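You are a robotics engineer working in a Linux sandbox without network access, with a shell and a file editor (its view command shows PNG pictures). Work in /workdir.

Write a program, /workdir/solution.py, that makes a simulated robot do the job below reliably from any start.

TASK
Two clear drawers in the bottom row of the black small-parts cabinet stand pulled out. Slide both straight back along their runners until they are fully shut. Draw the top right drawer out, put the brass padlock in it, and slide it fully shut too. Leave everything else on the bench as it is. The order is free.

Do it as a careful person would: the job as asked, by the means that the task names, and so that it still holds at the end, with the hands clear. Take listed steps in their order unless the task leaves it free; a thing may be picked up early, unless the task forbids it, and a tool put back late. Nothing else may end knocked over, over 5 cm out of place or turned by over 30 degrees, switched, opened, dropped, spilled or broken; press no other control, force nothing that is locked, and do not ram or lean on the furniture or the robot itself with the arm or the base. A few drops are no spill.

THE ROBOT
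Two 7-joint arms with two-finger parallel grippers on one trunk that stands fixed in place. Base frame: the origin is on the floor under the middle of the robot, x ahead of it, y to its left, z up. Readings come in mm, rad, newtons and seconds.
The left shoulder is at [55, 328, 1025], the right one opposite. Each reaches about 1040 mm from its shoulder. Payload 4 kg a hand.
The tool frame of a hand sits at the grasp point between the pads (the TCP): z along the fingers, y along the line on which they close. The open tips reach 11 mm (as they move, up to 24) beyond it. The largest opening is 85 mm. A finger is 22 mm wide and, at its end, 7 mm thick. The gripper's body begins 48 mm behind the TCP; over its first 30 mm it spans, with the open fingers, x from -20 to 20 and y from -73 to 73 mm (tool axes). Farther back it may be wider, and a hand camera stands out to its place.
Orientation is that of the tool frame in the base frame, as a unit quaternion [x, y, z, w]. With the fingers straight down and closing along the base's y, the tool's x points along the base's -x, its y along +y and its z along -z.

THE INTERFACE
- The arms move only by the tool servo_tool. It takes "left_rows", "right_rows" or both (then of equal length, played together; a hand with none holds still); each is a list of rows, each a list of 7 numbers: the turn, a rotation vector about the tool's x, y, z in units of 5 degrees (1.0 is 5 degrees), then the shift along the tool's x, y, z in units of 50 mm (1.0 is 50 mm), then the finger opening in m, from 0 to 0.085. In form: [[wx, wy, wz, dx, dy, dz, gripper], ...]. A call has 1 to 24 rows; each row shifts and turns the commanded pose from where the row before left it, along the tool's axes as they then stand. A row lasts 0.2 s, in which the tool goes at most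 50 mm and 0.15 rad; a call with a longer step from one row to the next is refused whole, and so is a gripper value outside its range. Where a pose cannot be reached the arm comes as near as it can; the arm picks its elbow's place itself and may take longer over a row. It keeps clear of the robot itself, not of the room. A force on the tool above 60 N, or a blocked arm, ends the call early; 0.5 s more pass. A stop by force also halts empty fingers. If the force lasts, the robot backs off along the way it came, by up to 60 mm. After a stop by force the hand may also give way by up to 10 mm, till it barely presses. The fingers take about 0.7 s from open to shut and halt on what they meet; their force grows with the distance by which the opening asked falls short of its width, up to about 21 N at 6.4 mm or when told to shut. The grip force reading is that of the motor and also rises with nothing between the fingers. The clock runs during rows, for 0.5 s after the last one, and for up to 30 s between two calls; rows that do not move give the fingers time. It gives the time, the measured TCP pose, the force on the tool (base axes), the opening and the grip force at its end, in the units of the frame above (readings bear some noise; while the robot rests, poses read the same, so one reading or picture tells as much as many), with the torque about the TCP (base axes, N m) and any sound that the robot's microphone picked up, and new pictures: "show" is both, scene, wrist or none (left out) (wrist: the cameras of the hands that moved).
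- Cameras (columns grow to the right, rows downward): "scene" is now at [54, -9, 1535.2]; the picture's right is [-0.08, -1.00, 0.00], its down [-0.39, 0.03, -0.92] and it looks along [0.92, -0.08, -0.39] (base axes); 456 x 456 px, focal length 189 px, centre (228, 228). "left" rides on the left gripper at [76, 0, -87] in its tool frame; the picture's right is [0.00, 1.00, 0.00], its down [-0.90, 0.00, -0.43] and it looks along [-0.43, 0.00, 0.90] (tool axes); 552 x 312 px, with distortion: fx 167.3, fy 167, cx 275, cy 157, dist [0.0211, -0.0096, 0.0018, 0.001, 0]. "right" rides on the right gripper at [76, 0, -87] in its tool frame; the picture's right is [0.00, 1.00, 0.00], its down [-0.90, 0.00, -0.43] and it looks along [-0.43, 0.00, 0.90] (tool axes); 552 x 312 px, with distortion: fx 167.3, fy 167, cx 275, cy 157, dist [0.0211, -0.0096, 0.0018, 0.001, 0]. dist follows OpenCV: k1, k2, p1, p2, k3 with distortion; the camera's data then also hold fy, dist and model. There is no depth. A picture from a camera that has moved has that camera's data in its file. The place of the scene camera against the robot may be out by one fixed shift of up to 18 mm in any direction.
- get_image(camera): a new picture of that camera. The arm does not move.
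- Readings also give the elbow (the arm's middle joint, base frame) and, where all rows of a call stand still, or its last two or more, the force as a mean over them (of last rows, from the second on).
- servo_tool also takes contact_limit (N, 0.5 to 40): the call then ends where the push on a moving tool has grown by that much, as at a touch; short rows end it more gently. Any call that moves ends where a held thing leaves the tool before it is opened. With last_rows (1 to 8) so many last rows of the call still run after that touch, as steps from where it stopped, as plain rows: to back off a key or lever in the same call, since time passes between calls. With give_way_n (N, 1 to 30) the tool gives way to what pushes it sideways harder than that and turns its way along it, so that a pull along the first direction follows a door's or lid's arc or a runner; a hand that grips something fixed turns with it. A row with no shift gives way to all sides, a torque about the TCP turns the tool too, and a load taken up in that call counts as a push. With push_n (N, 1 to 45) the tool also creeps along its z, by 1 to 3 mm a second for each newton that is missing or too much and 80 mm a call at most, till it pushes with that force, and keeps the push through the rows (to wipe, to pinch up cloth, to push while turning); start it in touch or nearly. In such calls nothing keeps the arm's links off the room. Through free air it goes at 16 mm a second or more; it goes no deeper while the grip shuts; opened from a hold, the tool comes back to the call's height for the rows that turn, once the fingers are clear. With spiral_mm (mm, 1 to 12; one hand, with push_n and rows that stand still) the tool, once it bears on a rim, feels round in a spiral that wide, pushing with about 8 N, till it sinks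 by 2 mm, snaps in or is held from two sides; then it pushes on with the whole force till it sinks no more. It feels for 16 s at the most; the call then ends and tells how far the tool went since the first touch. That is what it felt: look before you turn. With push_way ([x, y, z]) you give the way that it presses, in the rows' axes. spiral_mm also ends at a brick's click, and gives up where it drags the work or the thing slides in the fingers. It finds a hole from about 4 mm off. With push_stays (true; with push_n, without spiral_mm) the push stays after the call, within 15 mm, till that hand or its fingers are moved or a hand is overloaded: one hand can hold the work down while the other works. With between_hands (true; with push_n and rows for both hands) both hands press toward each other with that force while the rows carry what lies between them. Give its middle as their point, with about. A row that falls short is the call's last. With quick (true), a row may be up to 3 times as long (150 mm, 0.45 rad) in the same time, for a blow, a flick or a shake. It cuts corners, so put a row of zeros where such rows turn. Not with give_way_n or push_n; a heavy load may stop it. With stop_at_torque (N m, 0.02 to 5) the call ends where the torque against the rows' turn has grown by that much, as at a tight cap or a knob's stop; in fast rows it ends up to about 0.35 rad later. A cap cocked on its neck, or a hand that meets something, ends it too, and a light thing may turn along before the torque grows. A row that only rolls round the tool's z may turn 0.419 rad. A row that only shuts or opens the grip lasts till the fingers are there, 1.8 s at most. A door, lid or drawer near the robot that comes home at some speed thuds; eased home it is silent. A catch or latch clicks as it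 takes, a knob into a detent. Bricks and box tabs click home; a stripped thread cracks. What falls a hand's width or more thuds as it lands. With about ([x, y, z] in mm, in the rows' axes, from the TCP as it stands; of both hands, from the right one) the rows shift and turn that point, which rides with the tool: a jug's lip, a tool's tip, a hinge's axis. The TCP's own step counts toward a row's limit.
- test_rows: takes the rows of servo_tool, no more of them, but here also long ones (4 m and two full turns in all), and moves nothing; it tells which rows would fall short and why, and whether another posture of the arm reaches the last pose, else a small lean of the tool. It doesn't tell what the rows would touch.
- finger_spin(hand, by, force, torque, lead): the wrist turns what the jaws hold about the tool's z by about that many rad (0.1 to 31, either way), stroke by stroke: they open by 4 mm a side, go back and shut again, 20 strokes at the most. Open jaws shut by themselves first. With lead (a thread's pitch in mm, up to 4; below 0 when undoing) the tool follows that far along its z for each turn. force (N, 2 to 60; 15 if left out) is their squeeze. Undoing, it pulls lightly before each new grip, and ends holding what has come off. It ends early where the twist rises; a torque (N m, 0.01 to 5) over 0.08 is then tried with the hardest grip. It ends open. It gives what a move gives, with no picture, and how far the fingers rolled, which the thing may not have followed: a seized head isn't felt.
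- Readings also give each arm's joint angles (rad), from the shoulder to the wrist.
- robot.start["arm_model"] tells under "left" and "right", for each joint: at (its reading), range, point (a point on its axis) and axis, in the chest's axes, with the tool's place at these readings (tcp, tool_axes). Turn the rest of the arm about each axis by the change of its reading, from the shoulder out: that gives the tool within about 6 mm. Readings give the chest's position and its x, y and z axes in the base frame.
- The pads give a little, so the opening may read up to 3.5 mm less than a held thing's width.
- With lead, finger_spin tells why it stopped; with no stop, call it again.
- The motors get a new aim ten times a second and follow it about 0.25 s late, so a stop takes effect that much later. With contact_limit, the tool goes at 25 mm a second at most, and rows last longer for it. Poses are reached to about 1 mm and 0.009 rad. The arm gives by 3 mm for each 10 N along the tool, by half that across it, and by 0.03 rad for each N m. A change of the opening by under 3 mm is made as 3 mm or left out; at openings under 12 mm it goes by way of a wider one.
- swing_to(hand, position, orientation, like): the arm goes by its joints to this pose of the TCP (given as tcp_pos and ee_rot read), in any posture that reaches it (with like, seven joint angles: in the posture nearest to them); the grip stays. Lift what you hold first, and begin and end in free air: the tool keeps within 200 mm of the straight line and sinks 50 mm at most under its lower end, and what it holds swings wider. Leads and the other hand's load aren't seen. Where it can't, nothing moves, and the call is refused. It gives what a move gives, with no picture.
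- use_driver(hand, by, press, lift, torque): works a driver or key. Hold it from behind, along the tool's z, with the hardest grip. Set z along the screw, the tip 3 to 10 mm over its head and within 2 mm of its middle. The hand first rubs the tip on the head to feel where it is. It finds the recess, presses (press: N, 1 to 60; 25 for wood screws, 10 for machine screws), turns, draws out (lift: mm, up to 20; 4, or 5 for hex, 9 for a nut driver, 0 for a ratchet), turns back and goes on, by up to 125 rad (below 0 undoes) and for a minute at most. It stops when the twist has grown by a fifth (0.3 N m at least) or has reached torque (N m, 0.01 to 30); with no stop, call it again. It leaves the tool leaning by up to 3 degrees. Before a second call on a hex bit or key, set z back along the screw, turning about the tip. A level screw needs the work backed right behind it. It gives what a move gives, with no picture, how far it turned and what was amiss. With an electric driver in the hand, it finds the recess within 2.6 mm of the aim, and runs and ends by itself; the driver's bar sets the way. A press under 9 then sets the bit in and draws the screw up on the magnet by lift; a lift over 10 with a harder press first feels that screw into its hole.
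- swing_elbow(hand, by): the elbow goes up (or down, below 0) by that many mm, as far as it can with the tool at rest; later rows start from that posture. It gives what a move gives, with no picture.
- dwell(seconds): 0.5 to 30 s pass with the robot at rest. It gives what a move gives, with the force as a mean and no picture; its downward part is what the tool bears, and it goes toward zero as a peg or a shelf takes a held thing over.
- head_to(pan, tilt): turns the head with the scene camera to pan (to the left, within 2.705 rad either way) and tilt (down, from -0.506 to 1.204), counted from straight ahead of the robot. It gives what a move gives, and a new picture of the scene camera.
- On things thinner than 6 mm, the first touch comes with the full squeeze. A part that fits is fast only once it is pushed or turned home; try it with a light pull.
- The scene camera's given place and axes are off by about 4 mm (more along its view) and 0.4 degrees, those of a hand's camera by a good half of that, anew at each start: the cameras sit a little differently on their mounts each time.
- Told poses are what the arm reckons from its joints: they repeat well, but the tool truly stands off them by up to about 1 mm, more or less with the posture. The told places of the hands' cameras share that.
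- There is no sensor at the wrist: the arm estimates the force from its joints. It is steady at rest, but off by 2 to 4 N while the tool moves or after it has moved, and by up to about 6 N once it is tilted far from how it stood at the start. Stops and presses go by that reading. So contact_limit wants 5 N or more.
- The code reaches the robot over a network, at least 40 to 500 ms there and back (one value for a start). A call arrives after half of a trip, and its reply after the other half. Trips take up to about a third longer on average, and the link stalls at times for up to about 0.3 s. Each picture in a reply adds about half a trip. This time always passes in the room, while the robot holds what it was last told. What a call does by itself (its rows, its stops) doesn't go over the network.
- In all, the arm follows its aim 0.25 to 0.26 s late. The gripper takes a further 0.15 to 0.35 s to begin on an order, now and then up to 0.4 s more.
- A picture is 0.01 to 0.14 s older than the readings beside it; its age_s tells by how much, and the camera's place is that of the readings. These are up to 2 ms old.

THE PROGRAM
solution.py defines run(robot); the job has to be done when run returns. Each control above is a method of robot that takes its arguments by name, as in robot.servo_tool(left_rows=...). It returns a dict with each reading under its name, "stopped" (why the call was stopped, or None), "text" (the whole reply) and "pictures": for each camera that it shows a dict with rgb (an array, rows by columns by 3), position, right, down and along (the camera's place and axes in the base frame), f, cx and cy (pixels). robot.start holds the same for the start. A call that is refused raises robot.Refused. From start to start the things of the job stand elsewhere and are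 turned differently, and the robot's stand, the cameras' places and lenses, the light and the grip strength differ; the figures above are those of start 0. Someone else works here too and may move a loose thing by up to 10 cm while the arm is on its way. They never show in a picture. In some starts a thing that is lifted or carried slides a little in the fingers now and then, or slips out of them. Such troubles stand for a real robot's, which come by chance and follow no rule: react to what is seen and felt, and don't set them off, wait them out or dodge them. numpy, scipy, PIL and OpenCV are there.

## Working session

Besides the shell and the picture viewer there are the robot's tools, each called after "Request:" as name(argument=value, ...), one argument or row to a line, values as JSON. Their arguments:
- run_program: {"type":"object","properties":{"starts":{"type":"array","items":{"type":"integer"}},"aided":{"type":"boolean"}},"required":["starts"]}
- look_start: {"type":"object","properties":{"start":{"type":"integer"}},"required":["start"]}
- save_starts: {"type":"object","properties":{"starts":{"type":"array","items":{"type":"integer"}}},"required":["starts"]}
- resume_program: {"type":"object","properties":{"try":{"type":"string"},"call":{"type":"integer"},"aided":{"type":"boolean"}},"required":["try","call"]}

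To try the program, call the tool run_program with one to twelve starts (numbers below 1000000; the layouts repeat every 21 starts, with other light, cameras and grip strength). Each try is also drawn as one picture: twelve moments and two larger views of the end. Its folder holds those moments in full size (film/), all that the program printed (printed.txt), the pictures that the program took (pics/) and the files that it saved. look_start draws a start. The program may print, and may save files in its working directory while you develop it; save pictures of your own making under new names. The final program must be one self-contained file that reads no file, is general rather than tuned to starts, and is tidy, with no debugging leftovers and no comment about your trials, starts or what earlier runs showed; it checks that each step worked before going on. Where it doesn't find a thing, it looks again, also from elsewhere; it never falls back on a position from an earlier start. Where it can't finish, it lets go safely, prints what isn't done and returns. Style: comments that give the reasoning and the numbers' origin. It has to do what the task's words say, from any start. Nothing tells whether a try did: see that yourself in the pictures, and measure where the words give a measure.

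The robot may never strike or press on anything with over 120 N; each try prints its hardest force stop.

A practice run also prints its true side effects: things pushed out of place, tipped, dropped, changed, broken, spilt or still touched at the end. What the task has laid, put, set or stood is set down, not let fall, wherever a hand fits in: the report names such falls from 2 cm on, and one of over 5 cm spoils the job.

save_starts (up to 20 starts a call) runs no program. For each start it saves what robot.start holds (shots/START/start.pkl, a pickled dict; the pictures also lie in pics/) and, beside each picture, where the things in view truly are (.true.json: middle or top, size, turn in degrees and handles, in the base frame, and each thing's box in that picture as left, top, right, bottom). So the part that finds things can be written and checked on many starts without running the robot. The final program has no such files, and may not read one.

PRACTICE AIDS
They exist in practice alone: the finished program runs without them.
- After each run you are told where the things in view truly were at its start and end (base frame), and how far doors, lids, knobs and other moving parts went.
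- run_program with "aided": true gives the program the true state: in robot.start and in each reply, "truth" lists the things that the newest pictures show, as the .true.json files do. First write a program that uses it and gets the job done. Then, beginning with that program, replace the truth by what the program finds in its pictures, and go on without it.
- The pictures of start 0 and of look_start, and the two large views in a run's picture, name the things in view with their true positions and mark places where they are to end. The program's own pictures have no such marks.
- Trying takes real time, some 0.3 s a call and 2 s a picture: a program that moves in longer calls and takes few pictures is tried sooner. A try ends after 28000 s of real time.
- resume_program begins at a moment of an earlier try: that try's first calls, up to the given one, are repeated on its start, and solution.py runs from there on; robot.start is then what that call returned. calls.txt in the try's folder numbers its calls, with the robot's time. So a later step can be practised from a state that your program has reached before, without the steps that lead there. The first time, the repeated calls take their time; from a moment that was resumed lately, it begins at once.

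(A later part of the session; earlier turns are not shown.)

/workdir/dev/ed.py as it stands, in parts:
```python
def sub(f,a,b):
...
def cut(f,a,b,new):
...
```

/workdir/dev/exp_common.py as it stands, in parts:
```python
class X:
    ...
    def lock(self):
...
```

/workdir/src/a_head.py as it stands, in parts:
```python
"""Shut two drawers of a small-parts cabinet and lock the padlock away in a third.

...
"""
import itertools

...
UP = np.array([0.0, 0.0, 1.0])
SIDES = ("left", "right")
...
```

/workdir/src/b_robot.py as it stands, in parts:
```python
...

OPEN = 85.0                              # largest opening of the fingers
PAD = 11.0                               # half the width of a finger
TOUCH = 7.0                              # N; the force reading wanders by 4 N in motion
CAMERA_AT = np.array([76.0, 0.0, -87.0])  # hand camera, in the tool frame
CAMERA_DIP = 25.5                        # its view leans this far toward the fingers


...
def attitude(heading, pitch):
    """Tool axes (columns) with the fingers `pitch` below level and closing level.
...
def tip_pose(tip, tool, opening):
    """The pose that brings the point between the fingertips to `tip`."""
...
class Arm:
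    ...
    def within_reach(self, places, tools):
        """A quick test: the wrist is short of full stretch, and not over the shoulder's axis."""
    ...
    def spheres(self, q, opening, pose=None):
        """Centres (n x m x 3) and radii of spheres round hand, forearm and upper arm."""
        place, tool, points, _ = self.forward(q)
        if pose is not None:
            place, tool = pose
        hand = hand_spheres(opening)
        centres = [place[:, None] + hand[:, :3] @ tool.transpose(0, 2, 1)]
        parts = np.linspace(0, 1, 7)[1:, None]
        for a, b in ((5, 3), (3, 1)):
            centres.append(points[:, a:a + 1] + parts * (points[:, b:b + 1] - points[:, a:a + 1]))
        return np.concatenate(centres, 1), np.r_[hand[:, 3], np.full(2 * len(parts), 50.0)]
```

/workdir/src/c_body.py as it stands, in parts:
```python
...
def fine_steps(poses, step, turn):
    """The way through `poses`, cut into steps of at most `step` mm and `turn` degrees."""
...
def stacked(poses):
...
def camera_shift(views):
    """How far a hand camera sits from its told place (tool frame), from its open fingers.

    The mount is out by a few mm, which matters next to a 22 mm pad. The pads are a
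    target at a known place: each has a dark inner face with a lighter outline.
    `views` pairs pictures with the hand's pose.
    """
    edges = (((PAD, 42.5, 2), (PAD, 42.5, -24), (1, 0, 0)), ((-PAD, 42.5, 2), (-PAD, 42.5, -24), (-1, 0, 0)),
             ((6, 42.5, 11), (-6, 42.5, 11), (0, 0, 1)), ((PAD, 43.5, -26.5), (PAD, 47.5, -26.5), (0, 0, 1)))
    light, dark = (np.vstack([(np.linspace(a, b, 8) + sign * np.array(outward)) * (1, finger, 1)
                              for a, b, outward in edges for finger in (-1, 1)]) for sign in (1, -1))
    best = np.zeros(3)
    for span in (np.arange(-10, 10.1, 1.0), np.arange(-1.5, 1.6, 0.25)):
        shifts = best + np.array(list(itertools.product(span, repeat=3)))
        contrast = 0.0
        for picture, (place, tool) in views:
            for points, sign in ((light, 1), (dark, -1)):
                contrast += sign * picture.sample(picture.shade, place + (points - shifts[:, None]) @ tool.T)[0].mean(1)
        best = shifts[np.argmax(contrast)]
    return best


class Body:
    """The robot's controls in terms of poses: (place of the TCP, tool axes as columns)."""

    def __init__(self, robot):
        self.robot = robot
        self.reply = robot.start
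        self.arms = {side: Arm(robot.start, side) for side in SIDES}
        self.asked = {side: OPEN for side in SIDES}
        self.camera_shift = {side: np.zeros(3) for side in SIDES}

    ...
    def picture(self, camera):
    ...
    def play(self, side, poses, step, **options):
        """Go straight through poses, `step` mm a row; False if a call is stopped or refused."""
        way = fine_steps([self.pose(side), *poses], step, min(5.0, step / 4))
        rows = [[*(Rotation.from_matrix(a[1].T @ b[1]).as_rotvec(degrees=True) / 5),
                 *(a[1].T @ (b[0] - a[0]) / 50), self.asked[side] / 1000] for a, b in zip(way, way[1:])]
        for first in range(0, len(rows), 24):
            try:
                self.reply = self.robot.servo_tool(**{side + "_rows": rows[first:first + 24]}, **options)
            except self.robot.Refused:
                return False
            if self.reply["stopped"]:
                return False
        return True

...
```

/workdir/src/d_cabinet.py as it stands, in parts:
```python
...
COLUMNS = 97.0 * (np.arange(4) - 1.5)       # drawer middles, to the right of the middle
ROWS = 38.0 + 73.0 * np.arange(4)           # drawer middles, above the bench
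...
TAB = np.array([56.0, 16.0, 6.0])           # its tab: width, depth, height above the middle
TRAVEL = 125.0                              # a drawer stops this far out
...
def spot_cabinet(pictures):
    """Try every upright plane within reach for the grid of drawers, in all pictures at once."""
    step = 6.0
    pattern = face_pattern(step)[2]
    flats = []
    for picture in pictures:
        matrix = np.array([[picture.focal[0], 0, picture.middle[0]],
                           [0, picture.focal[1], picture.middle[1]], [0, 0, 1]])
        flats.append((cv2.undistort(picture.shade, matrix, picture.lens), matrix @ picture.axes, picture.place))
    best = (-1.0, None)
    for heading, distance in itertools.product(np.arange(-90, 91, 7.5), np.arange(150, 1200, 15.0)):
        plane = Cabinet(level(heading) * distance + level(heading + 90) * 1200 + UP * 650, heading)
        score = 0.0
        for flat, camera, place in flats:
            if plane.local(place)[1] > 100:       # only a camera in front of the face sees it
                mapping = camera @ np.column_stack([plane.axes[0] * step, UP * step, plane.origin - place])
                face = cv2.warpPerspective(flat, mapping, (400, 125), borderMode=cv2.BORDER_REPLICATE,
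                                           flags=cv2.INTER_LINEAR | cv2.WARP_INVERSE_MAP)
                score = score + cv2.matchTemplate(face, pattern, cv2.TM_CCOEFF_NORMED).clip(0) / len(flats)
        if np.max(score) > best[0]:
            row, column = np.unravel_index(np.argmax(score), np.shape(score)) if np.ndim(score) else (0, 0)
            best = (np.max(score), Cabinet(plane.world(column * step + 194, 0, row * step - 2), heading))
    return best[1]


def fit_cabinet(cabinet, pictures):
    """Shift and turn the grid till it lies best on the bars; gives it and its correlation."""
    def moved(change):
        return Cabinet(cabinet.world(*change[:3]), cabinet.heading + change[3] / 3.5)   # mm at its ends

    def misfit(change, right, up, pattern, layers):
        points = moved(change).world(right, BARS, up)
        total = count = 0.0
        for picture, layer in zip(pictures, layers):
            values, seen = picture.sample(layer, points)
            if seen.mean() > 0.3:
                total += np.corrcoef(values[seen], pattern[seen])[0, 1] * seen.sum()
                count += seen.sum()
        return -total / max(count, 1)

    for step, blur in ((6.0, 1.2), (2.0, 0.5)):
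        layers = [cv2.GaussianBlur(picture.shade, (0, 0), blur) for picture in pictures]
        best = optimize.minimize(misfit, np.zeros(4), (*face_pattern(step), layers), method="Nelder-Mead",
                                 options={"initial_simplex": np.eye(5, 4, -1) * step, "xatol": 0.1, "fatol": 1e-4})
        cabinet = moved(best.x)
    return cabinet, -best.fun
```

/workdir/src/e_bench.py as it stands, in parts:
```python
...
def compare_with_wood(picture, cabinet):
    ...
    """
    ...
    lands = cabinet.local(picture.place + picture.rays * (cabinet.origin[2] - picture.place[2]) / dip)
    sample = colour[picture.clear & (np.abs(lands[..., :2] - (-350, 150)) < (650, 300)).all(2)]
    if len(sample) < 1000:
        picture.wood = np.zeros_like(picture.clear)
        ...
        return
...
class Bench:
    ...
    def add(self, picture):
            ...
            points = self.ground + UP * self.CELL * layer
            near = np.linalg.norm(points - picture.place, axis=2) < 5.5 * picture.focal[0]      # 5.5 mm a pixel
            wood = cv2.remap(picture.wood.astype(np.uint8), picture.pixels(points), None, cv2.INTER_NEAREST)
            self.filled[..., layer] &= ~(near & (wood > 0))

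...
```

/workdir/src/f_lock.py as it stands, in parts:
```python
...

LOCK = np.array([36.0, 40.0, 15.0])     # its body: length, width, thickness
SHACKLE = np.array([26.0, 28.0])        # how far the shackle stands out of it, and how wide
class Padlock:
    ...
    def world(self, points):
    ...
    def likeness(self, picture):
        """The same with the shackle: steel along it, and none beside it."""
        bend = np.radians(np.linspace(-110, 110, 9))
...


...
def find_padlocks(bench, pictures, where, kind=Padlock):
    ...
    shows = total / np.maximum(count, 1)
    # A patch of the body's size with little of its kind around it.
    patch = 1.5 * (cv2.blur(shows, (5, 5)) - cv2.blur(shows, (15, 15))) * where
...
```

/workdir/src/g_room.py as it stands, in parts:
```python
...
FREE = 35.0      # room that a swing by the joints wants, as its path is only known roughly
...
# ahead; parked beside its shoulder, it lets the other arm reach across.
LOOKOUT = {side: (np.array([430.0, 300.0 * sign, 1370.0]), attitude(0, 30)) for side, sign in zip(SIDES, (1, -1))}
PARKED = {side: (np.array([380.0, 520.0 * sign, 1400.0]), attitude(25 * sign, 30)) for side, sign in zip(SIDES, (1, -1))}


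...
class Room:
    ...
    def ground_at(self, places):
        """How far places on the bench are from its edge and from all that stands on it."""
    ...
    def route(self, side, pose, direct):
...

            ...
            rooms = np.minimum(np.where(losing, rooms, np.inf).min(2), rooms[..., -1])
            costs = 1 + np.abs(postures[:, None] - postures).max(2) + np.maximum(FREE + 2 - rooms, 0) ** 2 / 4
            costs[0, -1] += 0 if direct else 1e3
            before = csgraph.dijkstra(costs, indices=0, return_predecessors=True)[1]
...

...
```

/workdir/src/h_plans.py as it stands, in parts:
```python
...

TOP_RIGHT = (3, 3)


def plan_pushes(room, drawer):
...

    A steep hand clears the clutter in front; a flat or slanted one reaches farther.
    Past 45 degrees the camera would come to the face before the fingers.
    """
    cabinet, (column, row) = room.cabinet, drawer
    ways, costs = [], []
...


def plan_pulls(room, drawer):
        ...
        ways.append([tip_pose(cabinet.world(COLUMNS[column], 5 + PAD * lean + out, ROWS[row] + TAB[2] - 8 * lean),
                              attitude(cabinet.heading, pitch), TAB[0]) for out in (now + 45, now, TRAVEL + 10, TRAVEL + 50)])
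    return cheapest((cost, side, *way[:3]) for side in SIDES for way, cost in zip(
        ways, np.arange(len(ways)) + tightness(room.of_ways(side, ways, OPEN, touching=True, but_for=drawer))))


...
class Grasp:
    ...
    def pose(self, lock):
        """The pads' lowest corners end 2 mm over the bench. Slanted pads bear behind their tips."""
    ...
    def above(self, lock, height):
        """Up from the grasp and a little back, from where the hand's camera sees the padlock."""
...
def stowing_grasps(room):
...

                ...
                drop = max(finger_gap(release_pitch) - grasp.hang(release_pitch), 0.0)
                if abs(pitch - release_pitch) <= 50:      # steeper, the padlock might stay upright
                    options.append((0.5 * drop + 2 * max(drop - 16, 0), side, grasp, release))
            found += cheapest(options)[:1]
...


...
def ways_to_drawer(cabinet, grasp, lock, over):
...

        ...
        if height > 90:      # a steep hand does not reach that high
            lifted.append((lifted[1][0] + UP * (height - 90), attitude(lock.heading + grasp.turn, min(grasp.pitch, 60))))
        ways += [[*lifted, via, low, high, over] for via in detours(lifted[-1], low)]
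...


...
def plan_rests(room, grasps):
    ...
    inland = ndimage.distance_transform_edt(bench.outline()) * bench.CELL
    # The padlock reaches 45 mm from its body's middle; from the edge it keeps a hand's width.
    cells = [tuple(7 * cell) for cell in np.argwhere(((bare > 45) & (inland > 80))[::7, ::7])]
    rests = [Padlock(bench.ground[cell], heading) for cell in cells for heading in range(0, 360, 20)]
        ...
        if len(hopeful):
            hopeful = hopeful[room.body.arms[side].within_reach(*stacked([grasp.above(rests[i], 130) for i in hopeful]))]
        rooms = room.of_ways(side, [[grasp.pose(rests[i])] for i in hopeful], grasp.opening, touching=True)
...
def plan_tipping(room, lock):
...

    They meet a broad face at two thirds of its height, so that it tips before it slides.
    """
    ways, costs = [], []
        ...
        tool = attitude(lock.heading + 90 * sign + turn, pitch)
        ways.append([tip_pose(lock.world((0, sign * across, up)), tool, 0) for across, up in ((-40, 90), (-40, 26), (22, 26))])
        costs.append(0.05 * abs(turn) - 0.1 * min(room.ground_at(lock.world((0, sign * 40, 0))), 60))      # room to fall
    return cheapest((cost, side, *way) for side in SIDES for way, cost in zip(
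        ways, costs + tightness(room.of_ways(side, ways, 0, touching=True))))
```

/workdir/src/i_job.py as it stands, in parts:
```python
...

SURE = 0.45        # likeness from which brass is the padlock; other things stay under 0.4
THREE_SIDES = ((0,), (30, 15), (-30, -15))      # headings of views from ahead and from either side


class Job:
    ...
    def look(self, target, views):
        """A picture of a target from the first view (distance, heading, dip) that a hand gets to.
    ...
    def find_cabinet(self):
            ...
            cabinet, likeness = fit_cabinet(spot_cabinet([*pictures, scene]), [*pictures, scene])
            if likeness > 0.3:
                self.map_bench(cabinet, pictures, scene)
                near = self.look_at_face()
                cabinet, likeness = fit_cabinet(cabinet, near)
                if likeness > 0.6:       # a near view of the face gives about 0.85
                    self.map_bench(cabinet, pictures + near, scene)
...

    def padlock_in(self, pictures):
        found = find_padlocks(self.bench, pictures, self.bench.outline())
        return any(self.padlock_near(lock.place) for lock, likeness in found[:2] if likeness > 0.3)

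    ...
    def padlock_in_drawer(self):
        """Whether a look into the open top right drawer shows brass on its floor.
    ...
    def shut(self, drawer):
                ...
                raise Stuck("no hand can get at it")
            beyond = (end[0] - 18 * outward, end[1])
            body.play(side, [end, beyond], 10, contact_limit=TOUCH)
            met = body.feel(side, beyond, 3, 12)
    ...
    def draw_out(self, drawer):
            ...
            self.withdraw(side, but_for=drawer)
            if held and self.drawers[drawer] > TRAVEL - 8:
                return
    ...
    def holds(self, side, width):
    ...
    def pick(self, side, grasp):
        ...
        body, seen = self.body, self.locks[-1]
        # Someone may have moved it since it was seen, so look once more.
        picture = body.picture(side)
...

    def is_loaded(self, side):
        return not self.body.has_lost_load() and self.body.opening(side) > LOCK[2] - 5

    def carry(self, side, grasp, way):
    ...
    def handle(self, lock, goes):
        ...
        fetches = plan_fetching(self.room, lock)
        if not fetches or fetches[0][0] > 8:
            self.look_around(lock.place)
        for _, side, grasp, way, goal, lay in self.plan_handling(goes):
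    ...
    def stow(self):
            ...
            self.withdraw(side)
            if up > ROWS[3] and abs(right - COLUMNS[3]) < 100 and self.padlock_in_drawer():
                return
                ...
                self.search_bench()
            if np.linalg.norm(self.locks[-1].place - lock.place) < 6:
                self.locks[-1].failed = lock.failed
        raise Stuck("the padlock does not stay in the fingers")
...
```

```bash
cd /workdir && rm -rf src_bak2 && cp -r src src_bak2 && cd src && cat > /tmp/e1.py <<'EOF'
exec(open('/workdir/dev/ed.py').read())
cut('a_head.py','"""Shut two','import itertools','''"""Shut two drawers of a small-parts cabinet and put the brass padlock away in a third.

The cabinet is found by its grid of drawers. Pictures from above then give a map of
what stands on the bench, show which drawers are out, and where the padlock lies.
Each step is planned against that map, for either hand, and ends on a touch or a
look that tells whether it worked.

Lengths are in mm and angles in degrees (joint angles in rad). Points are in the
robot's base frame unless a name or comment says otherwise. A pose is a pair: the
place of the TCP, and the tool's axes as the columns of a matrix.
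"""
''')
sub('b_robot.py','''OPEN = 85.0                              # largest opening of the fingers
PAD = 11.0                               # half the width of a finger
TOUCH = 7.0                              # N; the force reading wanders by 4 N in motion
CAMERA_AT = np.array([76.0, 0.0, -87.0])  # hand camera, in the tool frame
CAMERA_DIP = 25.5                        # its view leans this far toward the fingers
''','''# From the robot's data sheet.
OPEN = 85.0                                # largest opening of the fingers
PAD = 11.0                                 # half the width of a finger
TOUCH = 7.0                                # N, clear of the 4 N by which the force reading wanders
CAMERA_AT = np.array([76.0, 0.0, -87.0])   # hand camera, in the tool frame
CAMERA_DIP = 25.5                          # its view leans this far toward the fingers
''')
sub('b_robot.py','''        """Centres (n x m x 3) and radii of spheres round hand, forearm and upper arm."""''',
 '''        """Centres (n x m x 3) and radii of spheres round the hand and the arm's 100 mm thick links."""''')
sub('c_body.py','''    """The robot's controls in terms of poses: (place of the TCP, tool axes as columns)."""''','''    """The robot's controls in terms of poses."""''')
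sub('c_body.py','''        way = fine_steps([self.pose(side), *poses], step, min(5.0, step / 4))
''','''        # Rows count in units of 5 degrees and 50 mm, and a call takes 24 of them.
        way = fine_steps([self.pose(side), *poses], step, min(5.0, step / 4))
''')
sub('c_body.py','''    best = np.zeros(3)
    for span in (np.arange(-10, 10.1, 1.0), np.arange(-1.5, 1.6, 0.25)):''','''    best = np.zeros(3)
    for span in (np.arange(-10, 10.1, 1.0), np.arange(-1.5, 1.6, 0.25)):      # coarse, then fine''')
sub('d_cabinet.py','''    """Try every upright plane within reach for the grid of drawers, in all pictures at once."""
    step = 6.0
''','''    """Try every upright plane within reach for the grid of drawers, in all pictures at once.

    Each plane is 2400 mm wide and spans the heights from 650 to 1400 mm, at which a
    cabinet on a workbench can be. It is drawn at about the pictures' own resolution.
    """
    step = 6.0
''')
sub('d_cabinet.py','''    for step, blur in ((6.0, 1.2), (2.0, 0.5)):''','''    for step, blur in ((6.0, 1.2), (2.0, 0.5)):      # coarse, then fine''')
sub('e_bench.py','''    sample = colour[picture.clear & (np.abs(lands[..., :2] - (-350, 150)) < (650, 300)).all(2)]
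    if len(sample) < 1000:''','''    # The bench top runs from the cabinet a metre to its left, and is 600 mm deep.
    sample = colour[picture.clear & (np.abs(lands[..., :2] - (-350, 150)) < (650, 300)).all(2)]
    if len(sample) < 1000:      # too little of it to judge by''')
sub('e_bench.py','''            near = np.linalg.norm(points - picture.place, axis=2) < 5.5 * picture.focal[0]      # 5.5 mm a pixel
''','''            # Where a pixel is wider than a cell, it could miss a pencil.
            near = np.linalg.norm(points - picture.place, axis=2) < 1.1 * self.CELL * picture.focal[0]
''')
sub('f_lock.py','''LOCK = np.array([36.0, 40.0, 15.0])     # its body''','''# The padlock's build, measured on pictures of it and between the fingers.
LOCK = np.array([36.0, 40.0, 15.0])     # its body''')
sub('f_lock.py','''        """The same with the shackle: steel along it, and none beside it."""''',
'''        """The same with the shackle, which tells the heading: steel along its bow, none 8 mm in or out."""''')
sub('f_lock.py','''    # A patch of the body's size with little of its kind around it.''','''    # A patch of the body's size (5 cells) with little of its kind around it.''')
sub('g_room.py','''LOOKOUT = {side: (np.array([430.0, 300.0 * sign, 1370.0]), attitude(0, 30)) for side, sign in zip(SIDES, (1, -1))}
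PARKED = {side: (np.array([380.0, 520.0 * sign, 1400.0]), attitude(25 * sign, 30)) for side, sign in zip(SIDES, (1, -1))}
''','''LEFTWARD = dict(zip(SIDES, (1, -1)))
LOOKOUT = {side: (np.array([430.0, 300.0 * sign, 1370.0]), attitude(0, 30)) for side, sign in LEFTWARD.items()}
PARKED = {side: (np.array([380.0, 520.0 * sign, 1400.0]), attitude(25 * sign, 30)) for side, sign in LEFTWARD.items()}
''')
sub('g_room.py','''            costs = 1 + np.abs(postures[:, None] - postures).max(2) + np.maximum(FREE + 2 - rooms, 0) ** 2 / 4
''','''            # A swing costs by its largest turn of a joint, and far more by any lack of room.
            costs = 1 + np.abs(postures[:, None] - postures).max(2) + np.maximum(FREE + 2 - rooms, 0) ** 2 / 4
''')
sub('h_plans.py','''TOP_RIGHT = (3, 3)
''','''# Each planner lists many ways to do a step, drops those that are out of reach or too
# tight, and ranks the rest by cost. The small weights in the costs are preferences only:
# they favour a square, short move, and a few mm of room outweigh them.

TOP_RIGHT = (3, 3)      # drawers go by (column, row), from the bottom left
''')
sub('h_plans.py','''    A steep hand clears the clutter in front; a flat or slanted one reaches farther.
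    Past 45 degrees the camera would come to the face before the fingers.
    """''','''    A steep hand clears the clutter in front; a flat or slanted one reaches farther.
    Past 45 degrees the camera would come to the face before the fingers. The push
    starts 25 mm short of the tab, as pictures tell a drawer's place only roughly.
    """''')
sub('h_plans.py','''                              attitude(cabinet.heading, pitch), TAB[0]) for out in (now + 45, now, TRAVEL + 10, TRAVEL + 50)])''',
'''                              attitude(cabinet.heading, pitch), TAB[0])
                     for out in (now + 45, now, TRAVEL + 10, TRAVEL + 50)])''')
sub('h_plans.py','''            lifted.append((lifted[1][0] + UP * (height - 90), attitude(lock.heading + grasp.turn, min(grasp.pitch, 60))))''',
'''            flatter = attitude(lock.heading + grasp.turn, min(grasp.pitch, 60))
            lifted.append((lifted[1][0] + UP * (height - 90), flatter))''')
sub('h_plans.py','''            hopeful = hopeful[room.body.arms[side].within_reach(*stacked([grasp.above(rests[i], 130) for i in hopeful]))]''',
'''            highest = stacked([grasp.above(rests[i], 130) for i in hopeful])
            hopeful = hopeful[room.body.arms[side].within_reach(*highest)]''')
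sub('h_plans.py','''    # The padlock reaches 45 mm from its body's middle; from the edge it keeps a hand's width.
''','''    # Every 7th cell will do. The padlock reaches 45 mm from its body's middle; from the
    # edge it keeps a hand's width, and rather more.
''')
sub('h_plans.py','''        ways.append([tip_pose(lock.world((0, sign * across, up)), tool, 0) for across, up in ((-40, 90), (-40, 26), (22, 26))])
        costs.append(0.05 * abs(turn) - 0.1 * min(room.ground_at(lock.world((0, sign * 40, 0))), 60))      # room to fall
''','''        ways.append([tip_pose(lock.world((0, sign * across, up)), tool, 0)
                     for across, up in ((-40, 90), (-40, 26), (22, 26))])
        falls_on = room.ground_at(lock.world((0, sign * LOCK[1], 0)))
        costs.append(0.05 * abs(turn) - 0.1 * min(falls_on, 60))
''')
sub('h_plans.py','''    They meet a broad face at two thirds of its height, so that it tips before it slides.
''','''    They meet a broad face at two thirds of its height, so that it tips before it slides,
    and rather toward the side on which it has bare wood to fall on.
''')
sub('h_plans.py','''                if abs(pitch - release_pitch) <= 50:      # steeper, the padlock might stay upright
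''','''                # The cost climbs before a drop comes to 20 mm, which is no longer setting down.
                if abs(pitch - release_pitch) <= 50:      # steeper, the padlock might stay upright
''')
sub('i_job.py','''SURE = 0.45        # likeness from which brass is the padlock; other things stay under 0.4
THREE_SIDES = ((0,), (30, 15), (-30, -15))      # headings of views from ahead and from either side
''','''# A likeness is 1 for a perfect match. A thing with the padlock's colour but not its outline
# matches on two sides at best, and has no shackle: that makes under 0.4.
SURE = 0.45
THREE_SIDES = ((0,), (30, 15), (-30, -15))      # headings of views from ahead and from either side
''')
sub('i_job.py','''            if likeness > 0.3:
                self.map_bench''','''            if likeness > 0.3:           # far views blur the bars, so this is only a lead
                self.map_bench''')
sub('i_job.py','''                if likeness > 0.6:       # a near view of the face gives about 0.85''','''                if likeness > 0.6:       # from near, only a real grid correlates so well''')
sub('i_job.py','''    def padlock_in(self, pictures):
''','''    def padlock_in(self, pictures):
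        """Follow up the best leads in far pictures with a near look."""
''')
sub('i_job.py','''            beyond = (end[0] - 18 * outward, end[1])
''','''            # Aiming well past the face lets the stop, and not the picture, decide where home is.
            beyond = (end[0] - 18 * outward, end[1])
''')
sub('i_job.py','''            if held and self.drawers[drawer] > TRAVEL - 8:''','''            if held and self.drawers[drawer] > TRAVEL - 8:      # the arm gives by a few mm''')
sub('i_job.py','''        # Someone may have moved it since it was seen, so look once more.''','''        # Someone may have moved it since it was seen, so look once more. Past the
        # fingers' play the plan no longer holds.''')
sub('i_job.py','''    def is_loaded(self, side):
''','''    def is_loaded(self, side):
        """Whether the padlock is between the fingers, however it has slid there."""
''')
sub('i_job.py','''        if not fetches or fetches[0][0] > 8:
''','''        if not fetches or fetches[0][0] > 8:      # the best hold has under 10 mm of room
''')
sub('i_job.py','''            if up > ROWS[3] and abs(right - COLUMNS[3]) < 100 and self.padlock_in_drawer():''','''            # Whether it was let go there or slipped, only a look tells that it is in.
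            if up > ROWS[3] and abs(right - COLUMNS[3]) < 100 and self.padlock_in_drawer():''')
sub('i_job.py','''            if np.linalg.norm(self.locks[-1].place - lock.place) < 6:
''','''            if np.linalg.norm(self.locks[-1].place - lock.place) < 6:      # as near as two looks agree
''')
EOF
python /tmp/e1.py && cd .. && awk 'length>120{print FILENAME": "FNR": "length}' src/*.py; ./mk.sh && python dev/r3.py 140 146 2>&1 | tail
```

```text
1661 solution.py
140
  93 a l (170,p30) rooms 1,-1 hz5 (-441,247,48) (-440,248,53) (-323,335,53) (-187,283,53)h25p30 (-187,281,48)h25p30 16s
  17 i r (180,p30) rooms 25,24 hz16 (-184,289,48) (-181,296,68) (-130,145,71) (20,92,75) (20,92,370)h0p30 (145,72,370)h0p65 1s
146
  39 a l (0,p65) rooms 22,18 hz9 (-510,278,52) (-511,279,57) (-340,416,57) (-173,272,57)h-60p65 (-171,272,52)h-60p65 34s
  19 i r (180,p95) rooms 46,23 hz19 (-156,263,51) (-150,259,71) (-161,77,73) (20,99,75) (20,99,365)h0p44 (145,79,365)h0p44 2s
```

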